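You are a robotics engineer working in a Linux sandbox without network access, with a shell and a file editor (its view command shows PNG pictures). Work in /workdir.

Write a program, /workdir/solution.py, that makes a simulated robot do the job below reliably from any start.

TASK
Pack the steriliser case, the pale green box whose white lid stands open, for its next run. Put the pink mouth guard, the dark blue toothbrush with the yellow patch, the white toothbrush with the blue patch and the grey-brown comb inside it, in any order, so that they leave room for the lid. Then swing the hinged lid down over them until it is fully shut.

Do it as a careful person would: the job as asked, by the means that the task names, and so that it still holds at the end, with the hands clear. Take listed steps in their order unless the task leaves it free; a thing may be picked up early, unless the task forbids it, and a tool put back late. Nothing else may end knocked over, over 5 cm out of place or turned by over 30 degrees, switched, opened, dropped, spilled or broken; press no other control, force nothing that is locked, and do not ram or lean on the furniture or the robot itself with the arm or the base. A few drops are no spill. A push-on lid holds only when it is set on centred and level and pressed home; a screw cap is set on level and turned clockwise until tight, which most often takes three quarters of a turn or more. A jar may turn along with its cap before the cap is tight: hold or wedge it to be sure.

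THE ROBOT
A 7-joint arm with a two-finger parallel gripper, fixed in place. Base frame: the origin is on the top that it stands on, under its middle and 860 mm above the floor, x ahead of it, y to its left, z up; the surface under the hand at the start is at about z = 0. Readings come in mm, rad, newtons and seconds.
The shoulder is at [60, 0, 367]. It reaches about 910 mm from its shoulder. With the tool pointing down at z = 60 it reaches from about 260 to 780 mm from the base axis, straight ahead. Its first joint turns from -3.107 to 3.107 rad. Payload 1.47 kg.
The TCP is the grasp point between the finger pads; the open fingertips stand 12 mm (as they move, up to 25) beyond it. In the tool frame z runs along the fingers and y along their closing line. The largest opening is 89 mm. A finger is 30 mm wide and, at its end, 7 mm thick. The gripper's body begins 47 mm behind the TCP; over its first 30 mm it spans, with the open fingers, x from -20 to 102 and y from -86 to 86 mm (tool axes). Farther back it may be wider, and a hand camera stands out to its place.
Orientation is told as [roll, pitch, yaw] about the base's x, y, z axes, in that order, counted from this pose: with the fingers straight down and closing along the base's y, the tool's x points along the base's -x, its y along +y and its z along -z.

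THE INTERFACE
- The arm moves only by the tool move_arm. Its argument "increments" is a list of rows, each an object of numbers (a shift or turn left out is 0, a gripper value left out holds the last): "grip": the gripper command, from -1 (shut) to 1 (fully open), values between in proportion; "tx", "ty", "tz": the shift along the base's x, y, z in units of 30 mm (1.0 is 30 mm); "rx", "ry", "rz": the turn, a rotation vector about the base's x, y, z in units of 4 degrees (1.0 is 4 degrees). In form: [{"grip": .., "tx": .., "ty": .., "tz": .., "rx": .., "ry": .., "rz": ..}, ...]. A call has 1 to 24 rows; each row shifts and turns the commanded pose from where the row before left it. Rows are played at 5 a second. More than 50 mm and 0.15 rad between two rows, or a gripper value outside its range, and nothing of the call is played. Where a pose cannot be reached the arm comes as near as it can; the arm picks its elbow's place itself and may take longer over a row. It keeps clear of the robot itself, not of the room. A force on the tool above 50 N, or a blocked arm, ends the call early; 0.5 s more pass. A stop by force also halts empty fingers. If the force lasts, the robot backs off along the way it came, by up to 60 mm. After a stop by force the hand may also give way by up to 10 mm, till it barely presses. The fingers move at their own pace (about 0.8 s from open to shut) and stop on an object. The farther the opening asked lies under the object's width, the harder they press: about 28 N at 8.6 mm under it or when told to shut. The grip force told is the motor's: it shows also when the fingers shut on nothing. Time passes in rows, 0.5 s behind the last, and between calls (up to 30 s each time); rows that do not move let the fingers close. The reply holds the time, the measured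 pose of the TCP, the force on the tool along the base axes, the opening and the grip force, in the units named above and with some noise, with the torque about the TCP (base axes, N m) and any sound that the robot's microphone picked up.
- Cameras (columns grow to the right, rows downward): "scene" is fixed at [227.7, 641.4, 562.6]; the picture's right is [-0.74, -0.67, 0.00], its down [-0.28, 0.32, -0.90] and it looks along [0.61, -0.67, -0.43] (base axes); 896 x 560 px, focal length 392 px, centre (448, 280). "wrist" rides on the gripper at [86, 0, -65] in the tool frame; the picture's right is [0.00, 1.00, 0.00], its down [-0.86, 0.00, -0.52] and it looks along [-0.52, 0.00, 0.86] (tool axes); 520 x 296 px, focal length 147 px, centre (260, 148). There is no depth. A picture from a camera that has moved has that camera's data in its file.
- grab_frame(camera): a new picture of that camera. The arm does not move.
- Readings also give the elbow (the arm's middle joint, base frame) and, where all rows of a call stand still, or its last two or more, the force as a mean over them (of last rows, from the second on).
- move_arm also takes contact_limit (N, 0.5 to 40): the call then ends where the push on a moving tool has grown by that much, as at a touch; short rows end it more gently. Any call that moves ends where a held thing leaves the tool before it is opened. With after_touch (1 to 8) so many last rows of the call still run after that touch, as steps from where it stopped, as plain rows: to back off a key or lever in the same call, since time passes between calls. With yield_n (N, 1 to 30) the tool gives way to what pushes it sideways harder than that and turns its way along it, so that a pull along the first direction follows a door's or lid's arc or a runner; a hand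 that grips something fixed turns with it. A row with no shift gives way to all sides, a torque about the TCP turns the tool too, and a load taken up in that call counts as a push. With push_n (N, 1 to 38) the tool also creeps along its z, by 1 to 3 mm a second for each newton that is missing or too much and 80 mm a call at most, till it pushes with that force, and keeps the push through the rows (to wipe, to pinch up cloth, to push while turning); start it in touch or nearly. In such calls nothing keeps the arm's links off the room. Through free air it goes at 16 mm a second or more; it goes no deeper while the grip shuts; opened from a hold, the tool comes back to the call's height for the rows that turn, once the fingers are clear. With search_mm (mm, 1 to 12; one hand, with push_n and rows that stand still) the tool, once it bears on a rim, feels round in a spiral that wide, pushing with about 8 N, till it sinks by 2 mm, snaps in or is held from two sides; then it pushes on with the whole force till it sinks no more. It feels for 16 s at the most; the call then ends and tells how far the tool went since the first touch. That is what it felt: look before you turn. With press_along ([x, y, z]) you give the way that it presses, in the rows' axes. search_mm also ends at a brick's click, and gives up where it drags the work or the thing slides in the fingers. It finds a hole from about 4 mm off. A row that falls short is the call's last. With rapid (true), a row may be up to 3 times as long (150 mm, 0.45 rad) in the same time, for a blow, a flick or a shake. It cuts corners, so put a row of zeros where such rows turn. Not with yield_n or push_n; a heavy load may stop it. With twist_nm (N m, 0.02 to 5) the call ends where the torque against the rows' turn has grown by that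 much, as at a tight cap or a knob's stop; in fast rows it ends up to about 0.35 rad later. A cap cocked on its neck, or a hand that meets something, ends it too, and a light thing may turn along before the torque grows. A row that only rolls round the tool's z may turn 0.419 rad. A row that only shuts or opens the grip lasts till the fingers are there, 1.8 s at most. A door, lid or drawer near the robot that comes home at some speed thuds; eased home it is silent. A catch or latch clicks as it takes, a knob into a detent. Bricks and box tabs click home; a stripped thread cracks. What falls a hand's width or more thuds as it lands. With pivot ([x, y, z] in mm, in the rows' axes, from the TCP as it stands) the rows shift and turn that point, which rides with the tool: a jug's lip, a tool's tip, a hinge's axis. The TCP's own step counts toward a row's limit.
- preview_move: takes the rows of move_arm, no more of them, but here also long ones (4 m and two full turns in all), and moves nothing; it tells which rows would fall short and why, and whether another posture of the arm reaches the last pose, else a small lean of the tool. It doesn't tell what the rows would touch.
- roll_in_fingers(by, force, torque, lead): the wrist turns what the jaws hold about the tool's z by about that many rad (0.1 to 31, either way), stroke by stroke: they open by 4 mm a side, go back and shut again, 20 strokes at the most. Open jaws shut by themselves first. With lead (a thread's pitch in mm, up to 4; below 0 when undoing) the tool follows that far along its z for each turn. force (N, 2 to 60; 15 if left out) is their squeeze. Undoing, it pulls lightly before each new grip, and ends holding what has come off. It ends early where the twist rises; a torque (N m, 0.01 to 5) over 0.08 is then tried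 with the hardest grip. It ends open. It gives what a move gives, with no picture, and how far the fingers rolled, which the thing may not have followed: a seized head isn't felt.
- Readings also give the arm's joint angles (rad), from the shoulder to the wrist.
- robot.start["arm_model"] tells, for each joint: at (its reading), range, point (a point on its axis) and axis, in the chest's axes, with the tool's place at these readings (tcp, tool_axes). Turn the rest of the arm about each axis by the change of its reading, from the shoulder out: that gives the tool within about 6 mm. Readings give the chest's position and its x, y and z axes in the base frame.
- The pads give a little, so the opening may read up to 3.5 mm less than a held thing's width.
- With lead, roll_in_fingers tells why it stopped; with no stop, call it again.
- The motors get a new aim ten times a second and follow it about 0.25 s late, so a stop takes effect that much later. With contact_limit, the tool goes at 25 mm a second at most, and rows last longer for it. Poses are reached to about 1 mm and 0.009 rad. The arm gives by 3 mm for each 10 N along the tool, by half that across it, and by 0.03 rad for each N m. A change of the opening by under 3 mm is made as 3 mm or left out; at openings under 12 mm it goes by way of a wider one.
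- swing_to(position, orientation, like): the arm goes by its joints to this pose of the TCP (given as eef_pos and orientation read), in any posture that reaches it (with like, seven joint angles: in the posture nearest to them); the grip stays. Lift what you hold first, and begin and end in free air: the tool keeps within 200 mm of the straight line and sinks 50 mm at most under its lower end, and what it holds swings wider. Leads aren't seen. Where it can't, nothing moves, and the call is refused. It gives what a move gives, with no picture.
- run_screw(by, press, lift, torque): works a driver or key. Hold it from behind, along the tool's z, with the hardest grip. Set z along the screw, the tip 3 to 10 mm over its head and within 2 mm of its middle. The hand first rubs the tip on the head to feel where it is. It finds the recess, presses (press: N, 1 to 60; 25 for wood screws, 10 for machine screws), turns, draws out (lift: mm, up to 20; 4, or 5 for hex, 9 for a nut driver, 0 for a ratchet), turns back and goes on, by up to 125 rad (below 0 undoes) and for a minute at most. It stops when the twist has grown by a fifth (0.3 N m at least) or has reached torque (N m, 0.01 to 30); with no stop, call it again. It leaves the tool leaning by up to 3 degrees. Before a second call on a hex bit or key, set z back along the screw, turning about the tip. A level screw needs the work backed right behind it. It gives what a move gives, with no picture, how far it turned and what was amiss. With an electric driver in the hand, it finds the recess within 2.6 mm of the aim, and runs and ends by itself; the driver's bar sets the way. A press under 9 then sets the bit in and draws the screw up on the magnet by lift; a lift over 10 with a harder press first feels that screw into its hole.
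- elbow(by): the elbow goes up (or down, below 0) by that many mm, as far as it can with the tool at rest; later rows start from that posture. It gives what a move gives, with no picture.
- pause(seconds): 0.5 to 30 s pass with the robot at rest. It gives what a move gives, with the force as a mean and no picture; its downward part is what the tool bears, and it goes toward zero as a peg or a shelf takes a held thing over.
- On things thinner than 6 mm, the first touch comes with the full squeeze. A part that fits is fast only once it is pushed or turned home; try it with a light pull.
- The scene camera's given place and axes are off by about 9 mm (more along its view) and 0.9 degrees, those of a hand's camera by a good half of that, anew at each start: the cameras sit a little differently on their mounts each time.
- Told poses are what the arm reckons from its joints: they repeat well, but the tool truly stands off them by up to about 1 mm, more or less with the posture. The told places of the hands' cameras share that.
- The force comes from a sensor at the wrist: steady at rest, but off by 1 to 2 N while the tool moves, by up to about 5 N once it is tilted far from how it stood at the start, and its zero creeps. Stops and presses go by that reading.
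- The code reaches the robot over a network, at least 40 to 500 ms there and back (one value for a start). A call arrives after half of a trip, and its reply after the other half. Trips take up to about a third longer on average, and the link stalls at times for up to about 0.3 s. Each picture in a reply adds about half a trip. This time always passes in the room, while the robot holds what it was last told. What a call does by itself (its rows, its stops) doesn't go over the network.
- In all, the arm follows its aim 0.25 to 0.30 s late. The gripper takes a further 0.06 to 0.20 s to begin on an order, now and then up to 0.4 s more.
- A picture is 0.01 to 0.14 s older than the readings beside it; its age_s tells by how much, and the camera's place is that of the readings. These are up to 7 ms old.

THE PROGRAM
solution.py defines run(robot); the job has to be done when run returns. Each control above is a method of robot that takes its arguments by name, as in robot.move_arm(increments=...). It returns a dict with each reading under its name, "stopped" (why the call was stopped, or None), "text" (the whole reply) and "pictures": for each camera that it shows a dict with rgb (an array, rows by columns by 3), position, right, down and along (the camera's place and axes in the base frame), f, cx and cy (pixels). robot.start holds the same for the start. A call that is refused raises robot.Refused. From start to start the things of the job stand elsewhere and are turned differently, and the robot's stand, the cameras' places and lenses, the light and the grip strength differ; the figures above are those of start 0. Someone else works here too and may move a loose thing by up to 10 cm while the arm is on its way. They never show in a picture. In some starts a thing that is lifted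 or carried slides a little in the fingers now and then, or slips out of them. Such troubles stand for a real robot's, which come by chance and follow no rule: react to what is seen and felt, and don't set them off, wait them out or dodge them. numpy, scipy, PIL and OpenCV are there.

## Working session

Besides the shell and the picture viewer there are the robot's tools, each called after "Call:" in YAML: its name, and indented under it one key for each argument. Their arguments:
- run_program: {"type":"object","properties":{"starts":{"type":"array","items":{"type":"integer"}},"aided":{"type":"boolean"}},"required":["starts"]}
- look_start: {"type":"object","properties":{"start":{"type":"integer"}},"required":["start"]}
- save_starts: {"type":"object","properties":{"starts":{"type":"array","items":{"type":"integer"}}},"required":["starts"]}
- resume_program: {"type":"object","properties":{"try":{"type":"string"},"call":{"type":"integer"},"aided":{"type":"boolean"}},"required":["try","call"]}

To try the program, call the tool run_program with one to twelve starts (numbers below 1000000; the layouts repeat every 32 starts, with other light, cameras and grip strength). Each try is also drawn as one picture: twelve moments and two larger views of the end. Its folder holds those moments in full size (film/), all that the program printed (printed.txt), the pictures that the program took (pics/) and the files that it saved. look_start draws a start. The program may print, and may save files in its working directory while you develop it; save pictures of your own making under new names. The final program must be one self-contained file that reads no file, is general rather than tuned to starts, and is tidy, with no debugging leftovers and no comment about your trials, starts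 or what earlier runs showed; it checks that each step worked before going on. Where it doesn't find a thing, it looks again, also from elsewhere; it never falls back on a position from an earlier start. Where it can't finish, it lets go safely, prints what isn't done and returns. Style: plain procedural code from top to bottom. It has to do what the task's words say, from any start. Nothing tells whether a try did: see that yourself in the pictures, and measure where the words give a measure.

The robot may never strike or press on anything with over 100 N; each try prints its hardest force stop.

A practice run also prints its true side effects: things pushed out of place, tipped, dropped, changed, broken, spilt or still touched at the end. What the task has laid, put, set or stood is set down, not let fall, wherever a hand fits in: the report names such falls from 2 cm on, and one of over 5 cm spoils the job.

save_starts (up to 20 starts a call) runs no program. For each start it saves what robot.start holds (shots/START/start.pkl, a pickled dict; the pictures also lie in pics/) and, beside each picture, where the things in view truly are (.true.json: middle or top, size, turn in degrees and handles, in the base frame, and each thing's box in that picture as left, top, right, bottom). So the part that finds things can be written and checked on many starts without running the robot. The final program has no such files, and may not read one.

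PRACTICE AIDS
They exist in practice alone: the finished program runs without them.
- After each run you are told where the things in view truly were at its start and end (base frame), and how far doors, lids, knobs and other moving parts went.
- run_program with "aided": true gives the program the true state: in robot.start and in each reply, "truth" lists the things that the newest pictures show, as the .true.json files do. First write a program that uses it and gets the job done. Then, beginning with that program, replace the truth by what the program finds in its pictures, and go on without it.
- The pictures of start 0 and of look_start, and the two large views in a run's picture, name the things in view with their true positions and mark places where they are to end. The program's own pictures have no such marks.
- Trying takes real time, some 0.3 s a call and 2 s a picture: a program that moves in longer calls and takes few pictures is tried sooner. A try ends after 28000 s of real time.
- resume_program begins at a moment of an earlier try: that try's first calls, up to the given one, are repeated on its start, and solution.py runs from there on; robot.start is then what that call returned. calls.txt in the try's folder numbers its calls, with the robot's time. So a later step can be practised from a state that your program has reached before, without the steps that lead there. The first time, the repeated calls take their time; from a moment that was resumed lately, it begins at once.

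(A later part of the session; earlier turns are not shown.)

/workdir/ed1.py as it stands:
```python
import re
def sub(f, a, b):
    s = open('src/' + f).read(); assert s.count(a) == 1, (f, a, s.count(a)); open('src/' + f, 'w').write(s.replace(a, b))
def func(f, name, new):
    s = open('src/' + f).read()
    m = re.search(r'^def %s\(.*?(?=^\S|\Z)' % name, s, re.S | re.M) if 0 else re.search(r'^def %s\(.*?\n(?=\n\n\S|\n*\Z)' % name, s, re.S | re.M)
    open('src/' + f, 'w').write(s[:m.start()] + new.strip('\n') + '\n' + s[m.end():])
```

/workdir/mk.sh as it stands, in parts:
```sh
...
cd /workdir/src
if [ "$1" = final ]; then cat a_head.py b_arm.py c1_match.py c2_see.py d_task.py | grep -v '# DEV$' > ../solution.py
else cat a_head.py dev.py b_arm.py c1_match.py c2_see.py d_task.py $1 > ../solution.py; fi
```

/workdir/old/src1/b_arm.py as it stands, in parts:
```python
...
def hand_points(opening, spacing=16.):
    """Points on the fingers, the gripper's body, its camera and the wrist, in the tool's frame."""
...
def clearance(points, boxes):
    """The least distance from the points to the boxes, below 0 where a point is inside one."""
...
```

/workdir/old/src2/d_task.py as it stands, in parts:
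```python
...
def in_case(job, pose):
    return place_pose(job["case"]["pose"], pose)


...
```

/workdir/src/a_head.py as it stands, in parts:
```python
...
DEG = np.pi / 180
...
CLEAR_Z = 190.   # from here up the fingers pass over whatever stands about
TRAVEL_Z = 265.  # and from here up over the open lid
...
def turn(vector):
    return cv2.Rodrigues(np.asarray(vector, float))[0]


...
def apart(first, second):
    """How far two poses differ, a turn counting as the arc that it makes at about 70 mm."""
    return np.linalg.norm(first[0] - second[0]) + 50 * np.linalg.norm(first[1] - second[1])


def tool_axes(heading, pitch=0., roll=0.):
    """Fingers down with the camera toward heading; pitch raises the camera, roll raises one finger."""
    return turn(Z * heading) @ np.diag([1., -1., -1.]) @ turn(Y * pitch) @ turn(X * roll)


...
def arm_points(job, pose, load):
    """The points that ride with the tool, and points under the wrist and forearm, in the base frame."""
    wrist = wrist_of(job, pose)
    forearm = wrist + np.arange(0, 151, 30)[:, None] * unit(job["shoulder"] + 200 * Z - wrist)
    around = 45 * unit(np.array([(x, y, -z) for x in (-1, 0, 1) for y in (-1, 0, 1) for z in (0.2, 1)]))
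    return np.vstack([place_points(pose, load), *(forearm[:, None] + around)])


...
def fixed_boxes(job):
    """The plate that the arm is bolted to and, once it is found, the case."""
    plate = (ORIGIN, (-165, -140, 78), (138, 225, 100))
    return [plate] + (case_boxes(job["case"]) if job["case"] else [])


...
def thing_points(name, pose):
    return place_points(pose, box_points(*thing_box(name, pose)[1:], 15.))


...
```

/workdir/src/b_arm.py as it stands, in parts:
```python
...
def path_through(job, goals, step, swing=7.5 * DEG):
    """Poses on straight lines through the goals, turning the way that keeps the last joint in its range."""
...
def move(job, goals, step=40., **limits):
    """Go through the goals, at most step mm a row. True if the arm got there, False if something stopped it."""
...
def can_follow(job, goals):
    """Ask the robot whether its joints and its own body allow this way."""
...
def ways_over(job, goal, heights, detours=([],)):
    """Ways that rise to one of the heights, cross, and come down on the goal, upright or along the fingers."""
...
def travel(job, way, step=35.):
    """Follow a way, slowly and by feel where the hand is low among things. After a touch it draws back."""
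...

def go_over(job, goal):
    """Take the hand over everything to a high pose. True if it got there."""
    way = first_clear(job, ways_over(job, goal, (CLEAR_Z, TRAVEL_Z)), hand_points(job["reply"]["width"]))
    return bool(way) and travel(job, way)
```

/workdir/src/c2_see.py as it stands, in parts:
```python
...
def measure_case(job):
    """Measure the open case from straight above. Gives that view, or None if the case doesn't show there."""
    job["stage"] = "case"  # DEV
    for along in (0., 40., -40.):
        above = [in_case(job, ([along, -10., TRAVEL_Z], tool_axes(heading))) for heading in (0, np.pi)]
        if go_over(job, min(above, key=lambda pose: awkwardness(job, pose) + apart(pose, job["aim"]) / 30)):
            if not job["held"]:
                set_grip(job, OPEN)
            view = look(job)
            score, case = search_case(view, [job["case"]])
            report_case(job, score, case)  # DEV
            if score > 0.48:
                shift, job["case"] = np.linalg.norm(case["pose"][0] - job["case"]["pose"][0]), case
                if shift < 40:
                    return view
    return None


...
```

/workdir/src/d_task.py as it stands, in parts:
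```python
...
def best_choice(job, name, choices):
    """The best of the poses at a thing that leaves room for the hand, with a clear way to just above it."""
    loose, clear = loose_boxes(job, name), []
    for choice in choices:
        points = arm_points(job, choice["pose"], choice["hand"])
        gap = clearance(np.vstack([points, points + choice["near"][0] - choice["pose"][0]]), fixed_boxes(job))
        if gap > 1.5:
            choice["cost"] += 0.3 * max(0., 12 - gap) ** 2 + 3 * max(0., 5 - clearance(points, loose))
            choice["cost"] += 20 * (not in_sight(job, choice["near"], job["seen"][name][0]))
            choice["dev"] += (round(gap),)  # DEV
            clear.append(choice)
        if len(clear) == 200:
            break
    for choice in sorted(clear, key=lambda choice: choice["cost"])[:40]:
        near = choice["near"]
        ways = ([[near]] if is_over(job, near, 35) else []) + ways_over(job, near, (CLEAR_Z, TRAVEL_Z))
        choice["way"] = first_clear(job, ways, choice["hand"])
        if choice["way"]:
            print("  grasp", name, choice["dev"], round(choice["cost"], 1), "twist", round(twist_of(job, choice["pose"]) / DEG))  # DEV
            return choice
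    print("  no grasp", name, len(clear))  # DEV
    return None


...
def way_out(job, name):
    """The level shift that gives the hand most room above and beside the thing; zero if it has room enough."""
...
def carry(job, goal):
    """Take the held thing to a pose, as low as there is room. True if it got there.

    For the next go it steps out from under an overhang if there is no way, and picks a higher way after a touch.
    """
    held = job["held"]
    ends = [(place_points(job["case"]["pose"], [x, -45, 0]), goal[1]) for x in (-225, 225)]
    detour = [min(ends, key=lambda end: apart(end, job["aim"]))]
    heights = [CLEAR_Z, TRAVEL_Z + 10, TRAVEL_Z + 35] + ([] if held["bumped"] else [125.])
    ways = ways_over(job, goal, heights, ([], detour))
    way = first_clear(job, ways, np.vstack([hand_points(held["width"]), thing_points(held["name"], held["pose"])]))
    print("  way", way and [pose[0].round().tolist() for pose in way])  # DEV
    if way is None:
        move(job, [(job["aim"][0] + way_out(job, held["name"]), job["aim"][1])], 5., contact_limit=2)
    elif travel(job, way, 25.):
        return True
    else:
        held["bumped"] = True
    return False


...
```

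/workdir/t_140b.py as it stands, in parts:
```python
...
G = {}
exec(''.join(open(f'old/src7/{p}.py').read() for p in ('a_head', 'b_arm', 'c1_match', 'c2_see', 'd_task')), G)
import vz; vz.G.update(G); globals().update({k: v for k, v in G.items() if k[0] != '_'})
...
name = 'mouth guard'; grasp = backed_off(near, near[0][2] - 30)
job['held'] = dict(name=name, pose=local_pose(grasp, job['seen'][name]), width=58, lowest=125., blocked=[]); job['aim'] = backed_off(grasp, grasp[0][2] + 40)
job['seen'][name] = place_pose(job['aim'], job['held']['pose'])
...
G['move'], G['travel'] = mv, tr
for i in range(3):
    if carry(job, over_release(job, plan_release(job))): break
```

View /workdir/v/m.jpg

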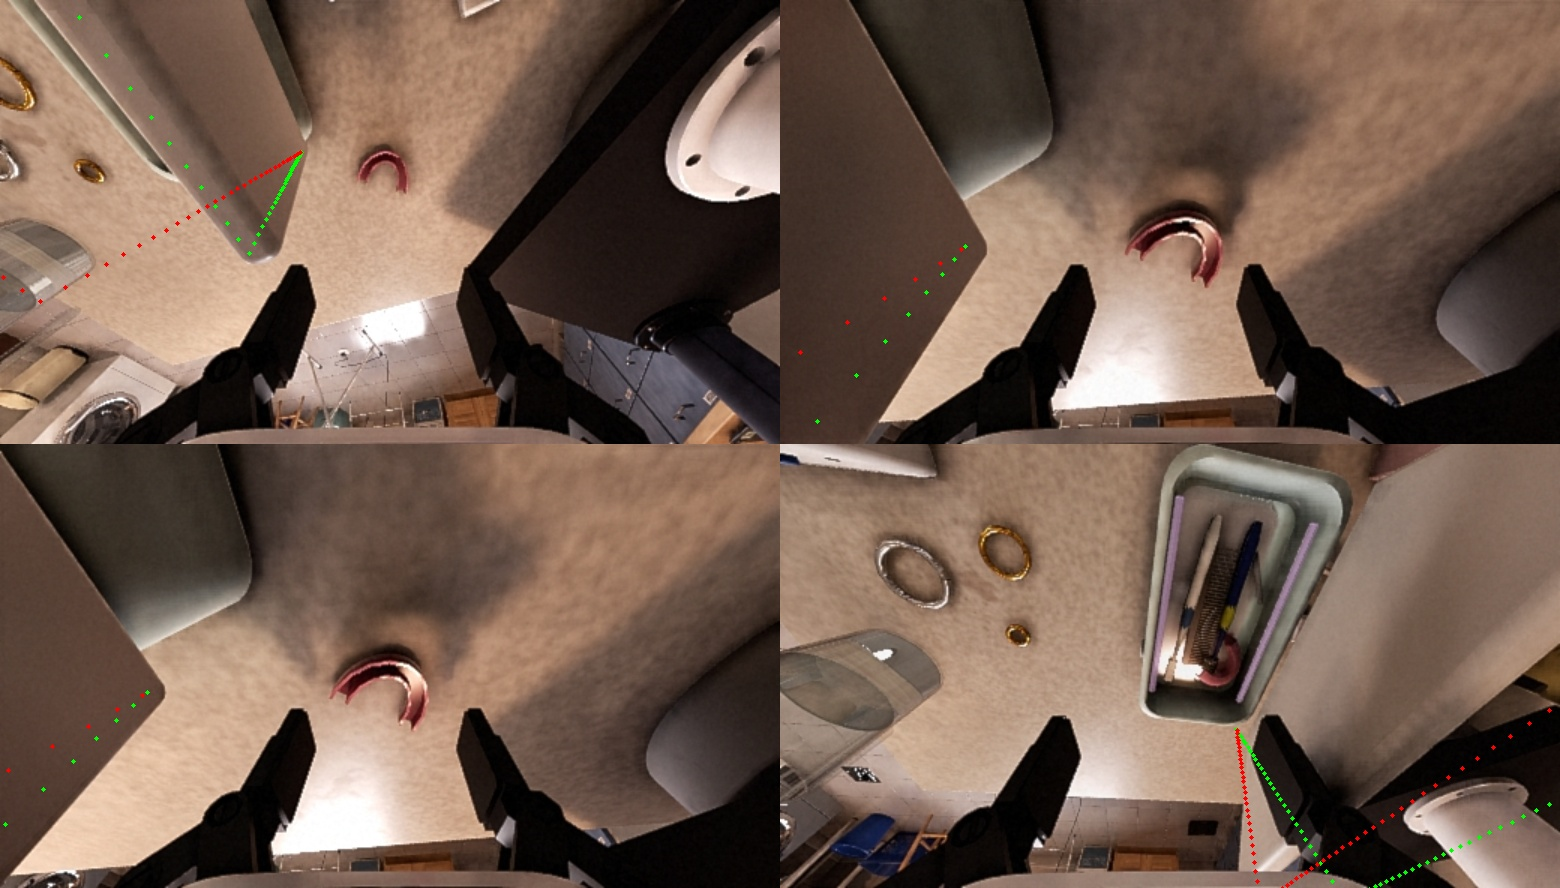

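```bash
cd /workdir && cat > e_way.py <<'EOF'
from ed1 import *
func('b_arm.py', 'first_clear', '''
def gaps_at(job, poses, load):
    return clearance(np.array([arm_points(job, pose, load) for pose in poses]), fixed_boxes(job))


def first_clear(job, ways, load):
    """The first of the ways to one goal that keeps hand and load off the case and that the arm can follow.

    Near its ends a way may be about as tight as they are. Between them it has to be free, however tight they are.
    """
    ends, tight = [job["aim"], ways[0][-1]], []
    wanted = min(15., gaps_at(job, ends, load).min() - 1)
    for way in ways:
        poses = path_through(job, way, 18.)
        gaps = gaps_at(job, poses, load)
        between = gaps[[all(apart(pose, end) > 30 for end in ends) for pose in poses]].min(initial=15.)
        if gaps.min() > wanted and between > 6:
            if can_follow(job, way):
                return way
        elif gaps.min() > min(3., wanted - 3) and between > 1:
            tight.append((gaps.min() + between, way))
    return next((way for _, way in sorted(tight, key=score_of, reverse=True) if can_follow(job, way)), None)


def step_aside(job, load):
    """Step out from under whatever hangs over the hand, if anything does."""
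    def room(shift):
        poses = [(position + shift + rise * Z, axes) for rise in range(0, 161, 10)]
        gaps = np.minimum(gaps_at(job, [(position + shift / 2, axes)] + poses, load), 15.)
        return gaps.mean() + gaps[:2].min() - 0.02 * np.linalg.norm(shift)

    position, axes = job["aim"]
    shift = max([np.zeros(3)] + [25 * turn(Z * angle * DEG)[:, 0] for angle in range(0, 360, 20)], key=room)
    if shift.any():
        move(job, [(position + shift, axes)], 5., contact_limit=2)
''')
func('b_arm.py', 'go_over', '''
def go_over(job, goal):
    """Take the hand over everything to a high pose. True if it got there."""
    hand = hand_points(job["reply"]["width"])
    way = first_clear(job, ways_over(job, goal, (CLEAR_Z, TRAVEL_Z)), hand)
    if way is None:
        step_aside(job, hand)
    return bool(way) and travel(job, way)
''')
sub('d_task.py', '''    way = first_clear(job, ways, np.vstack([hand_points(held["width"]), thing_points(held["name"], held["pose"])]))
''', '''    load = np.vstack([hand_points(held["width"]), thing_points(held["name"], held["pose"])])
    way = first_clear(job, ways_over(job, goal, heights, ([], detour)), load)
''')
sub('d_task.py', '''    ways = ways_over(job, goal, heights, ([], detour))
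''', '')
sub('d_task.py', '''        move(job, [(job["aim"][0] + way_out(job, held["name"]), job["aim"][1])], 5., contact_limit=2)
''', '''        step_aside(job, load)
''')
sub('c2_see.py', '''    """Measure the open case from straight above. Gives that view, or None if the case doesn't show there."""''',
 '''    """Measure the open case from above, or from more in front. Gives that view, or None if the case doesn't show."""''')
sub('c2_see.py', '''    for along in (0., 40., -40.):
        above = [in_case(job, ([along, -10., TRAVEL_Z], tool_axes(heading))) for heading in (0, np.pi)]''',
'''    for spot in ((0, -10), (40, -60), (-40, -10), (0, -120)):
        above = [in_case(job, ([*spot, TRAVEL_Z], tool_axes(heading))) for heading in (0, np.pi)]''')
EOF
./py e_way.py; sed -e "s#old/src7/#src/#; s/lowest=125./bumped=False/; s/range(3):/range(5):/" t_140b.py > t_140c.py && ./py t_140c.py; sh mk.sh; (timeout 560 ./py mock.py $(seq 0 19) 2>&1 | grep -v 'packed and its lid is shut\|grasp mouth' | tr '\n' ';')
```

```text
  release mouth guard (-120, 0, 0, [28.0, 3.0, 39.0], 9, 11, 6)
  way None
step to [175. 151.  61.]
  release mouth guard (-120, 0, 0, [28.0, 3.0, 39.0], 9, 11, 6)
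  way [[234.0, 162.0, 275.0], [462.0, 148.0, 275.0], [462.0, 148.0, 190.0], [462.0, 148.0, 124.0]]
[175. 151.  61.] 180 [22, 20]
[175. 151.  85.] 180 [15, 24]
[175. 151. 108.] 180 [14, 24]
[175. 151. 132.] 180 [14, 25]
[175. 151. 156.] 180 [14, 25]
[175. 151. 180.] 180 [34, 37]
[175. 150. 204.] 180 [45, 45]
[175. 150. 227.] 180 [45, 45]
[175. 150. 251.] 180 [51, 49]
[175. 150. 275.] 180 [65, 63]
[160. 133. 275.] -174 [60, 54]
[146. 115. 275.] -168 [53, 52]
[131.  98. 275.] -162 [47, 45]
[116.  80. 275.] -156 [47, 42]
[101.  63. 275.] -150 [50, 43]
[ 87.  45. 275.] -144 [59, 47]
[ 72.  28. 275.] -138 [71, 58]
[ 57.  10. 275.] -132 [87, 72]
[ 43.  -7. 275.] -126 [104, 89]
[ 28. -25. 275.] -120 [122, 107]
[ 28. -25. 254.] -120 [114, 100]
[ 28. -25. 232.] -120 [106, 95]
[ 28. -25. 211.] -120 [99, 89]
[ 28. -25. 190.] -120 [91, 83]
[ 28. -25. 168.] -120 [83, 77]
[ 28. -25. 146.] -120 [75, 71]
[ 28. -25. 124.] -120 [67, 65]
0 sim 316 cpu 19 calls 113 looks 20;1 sim 295 cpu 21 calls 112 looks 20;2 sim 303 cpu 20 calls 112 looks 21;3 sim 292 cpu 19 calls 108 looks 19;4 sim 290 cpu 23 calls 108 looks 19;5 sim 326 cpu 19 calls 116 looks 22;6 sim 295 cpu 20 calls 111 looks 20;7 sim 283 cpu 18 calls 106 looks 19;8 sim 289 cpu 18 calls 107 looks 19;9 sim 279 cpu 18 calls 106 looks 19;10 sim 268 cpu 25 calls 108 looks 20;11 sim 320 cpu 18 calls 112 looks 20;12 sim 296 cpu 19 calls 111 looks 20;13 sim 295 cpu 18 calls 108 looks 19;14 sim 275 cpu 18 calls 107 looks 19;15 sim 299 cpu 18 calls 108 looks 19;16 sim 297 cpu 18 calls 112 looks 20;17 sim 268 cpu 18 calls 107 looks 20;18 sim 303 cpu 17 calls 110 looks 19;19 sim 295 cpu 16 calls 108 looks 19;
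```

```bash
cd /workdir && (timeout 560 ./py mock.py $(seq 20 31) 2>&1 | grep -v 'packed and its lid is shut\|grasp mouth' | tr '\n' ';'); echo; for k in $(seq 0 31); do echo -n "$k:"; grep '^  way' /tmp/mock/log$k.txt | sed 's/  way //; s/^\[\[[^,]*, [^,]*, \([0-9]*\)\.0\].*/\1/' | tr '\n' ','; echo -n ' '; done; echo; grep -L 'packed and its lid' /tmp/mock/log[0-9]*.txt
```

```text
20 sim 309 cpu 18 calls 110 looks 20;21 sim 286 cpu 18 calls 107 looks 19;22 sim 282 cpu 18 calls 106 looks 19;23 sim 294 cpu 15 calls 109 looks 20;24 sim 281 cpu 15 calls 108 looks 20;25 sim 319 cpu 14 calls 113 looks 20;26 sim 306 cpu 18 calls 116 looks 22;27 sim 291 cpu 15 calls 113 looks 22;28 sim 286 cpu 14 calls 107 looks 19;29 sim 290 cpu 14 calls 108 looks 19;30 sim 270 cpu 17 calls 107 looks 19;31 sim 272 cpu 19 calls 106 looks 19;
0:137,135,134,126, 1:127,132,128,275, 2:130,135,134,125, 3:127,132,128,190, 4:127,132,128,125, 5:145,132,128,125, 6:130,135,133,275, 7:127,132,128,125, 8:127,132,128,125, 9:127,132,130,125, 10:127,190,128,128, 11:131,136,135,129, 12:130,135,134,300, 13:127,132,128,125, 14:127,132,128,125, 15:127,132,128,125, 16:131,136,132,127, 17:127,132,128,125, 18:127,132,128,125, 19:127,132,128,125, 20:127,132,128,125, 21:127,132,128,125, 22:127,132,128,125, 23:127,275,130,275, 24:127,132,128,125, 25:130,135,134,144, 26:127,190,128,128, 27:136,132,128,190, 28:127,132,128,125, 29:127,132,128,300, 30:127,132,128,None,130, 31:127,132,128,133, 
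```

```bash
cd /workdir && cat mk.sh && ls && wc -l src/*.py
```

```text
# mk.sh [final | extra dev file]
cd /workdir/src
if [ "$1" = final ]; then cat a_head.py b_arm.py c1_match.py c2_see.py d_task.py | grep -v '# DEV$' > ../solution.py
else cat a_head.py dev.py b_arm.py c1_match.py c2_see.py d_task.py $1 > ../solution.py; fi
__pycache__
b1.py
b2.py
b3.py
b4.py
base.py
crops.py
ds.py
e.py
e_lid.py
e_low.py
e_pair.py
e_way.py
ed1.py
last.py
lg.sh
lg2.sh
lib.py
m1.py
mk.sh
mkres.py
mock.py
mock2.py
mont.py
old
pics
plug.py
py
refcal.py
runs
shots
solution.py
src
start0
summ.py
t1.py
t_140.py
t_140b.py
t_140c.py
t_cal.py
t_case.py
t_comb.py
t_depth.py
t_det.py
t_false.py
t_held.py
t_laid.py
t_lid.py
t_near.py
tl.py
v
vz.py
   227 src/a_head.py
   173 src/b_arm.py
   315 src/c1_match.py
   154 src/c2_see.py
    49 src/c_truth.py
   502 src/d_task.py
    31 src/dev.py
    14 src/x_dbg.py
    16 src/x_drop.py
    13 src/x_lid.py
    20 src/x_pair.py
    10 src/x_res.py
  1524 total
```

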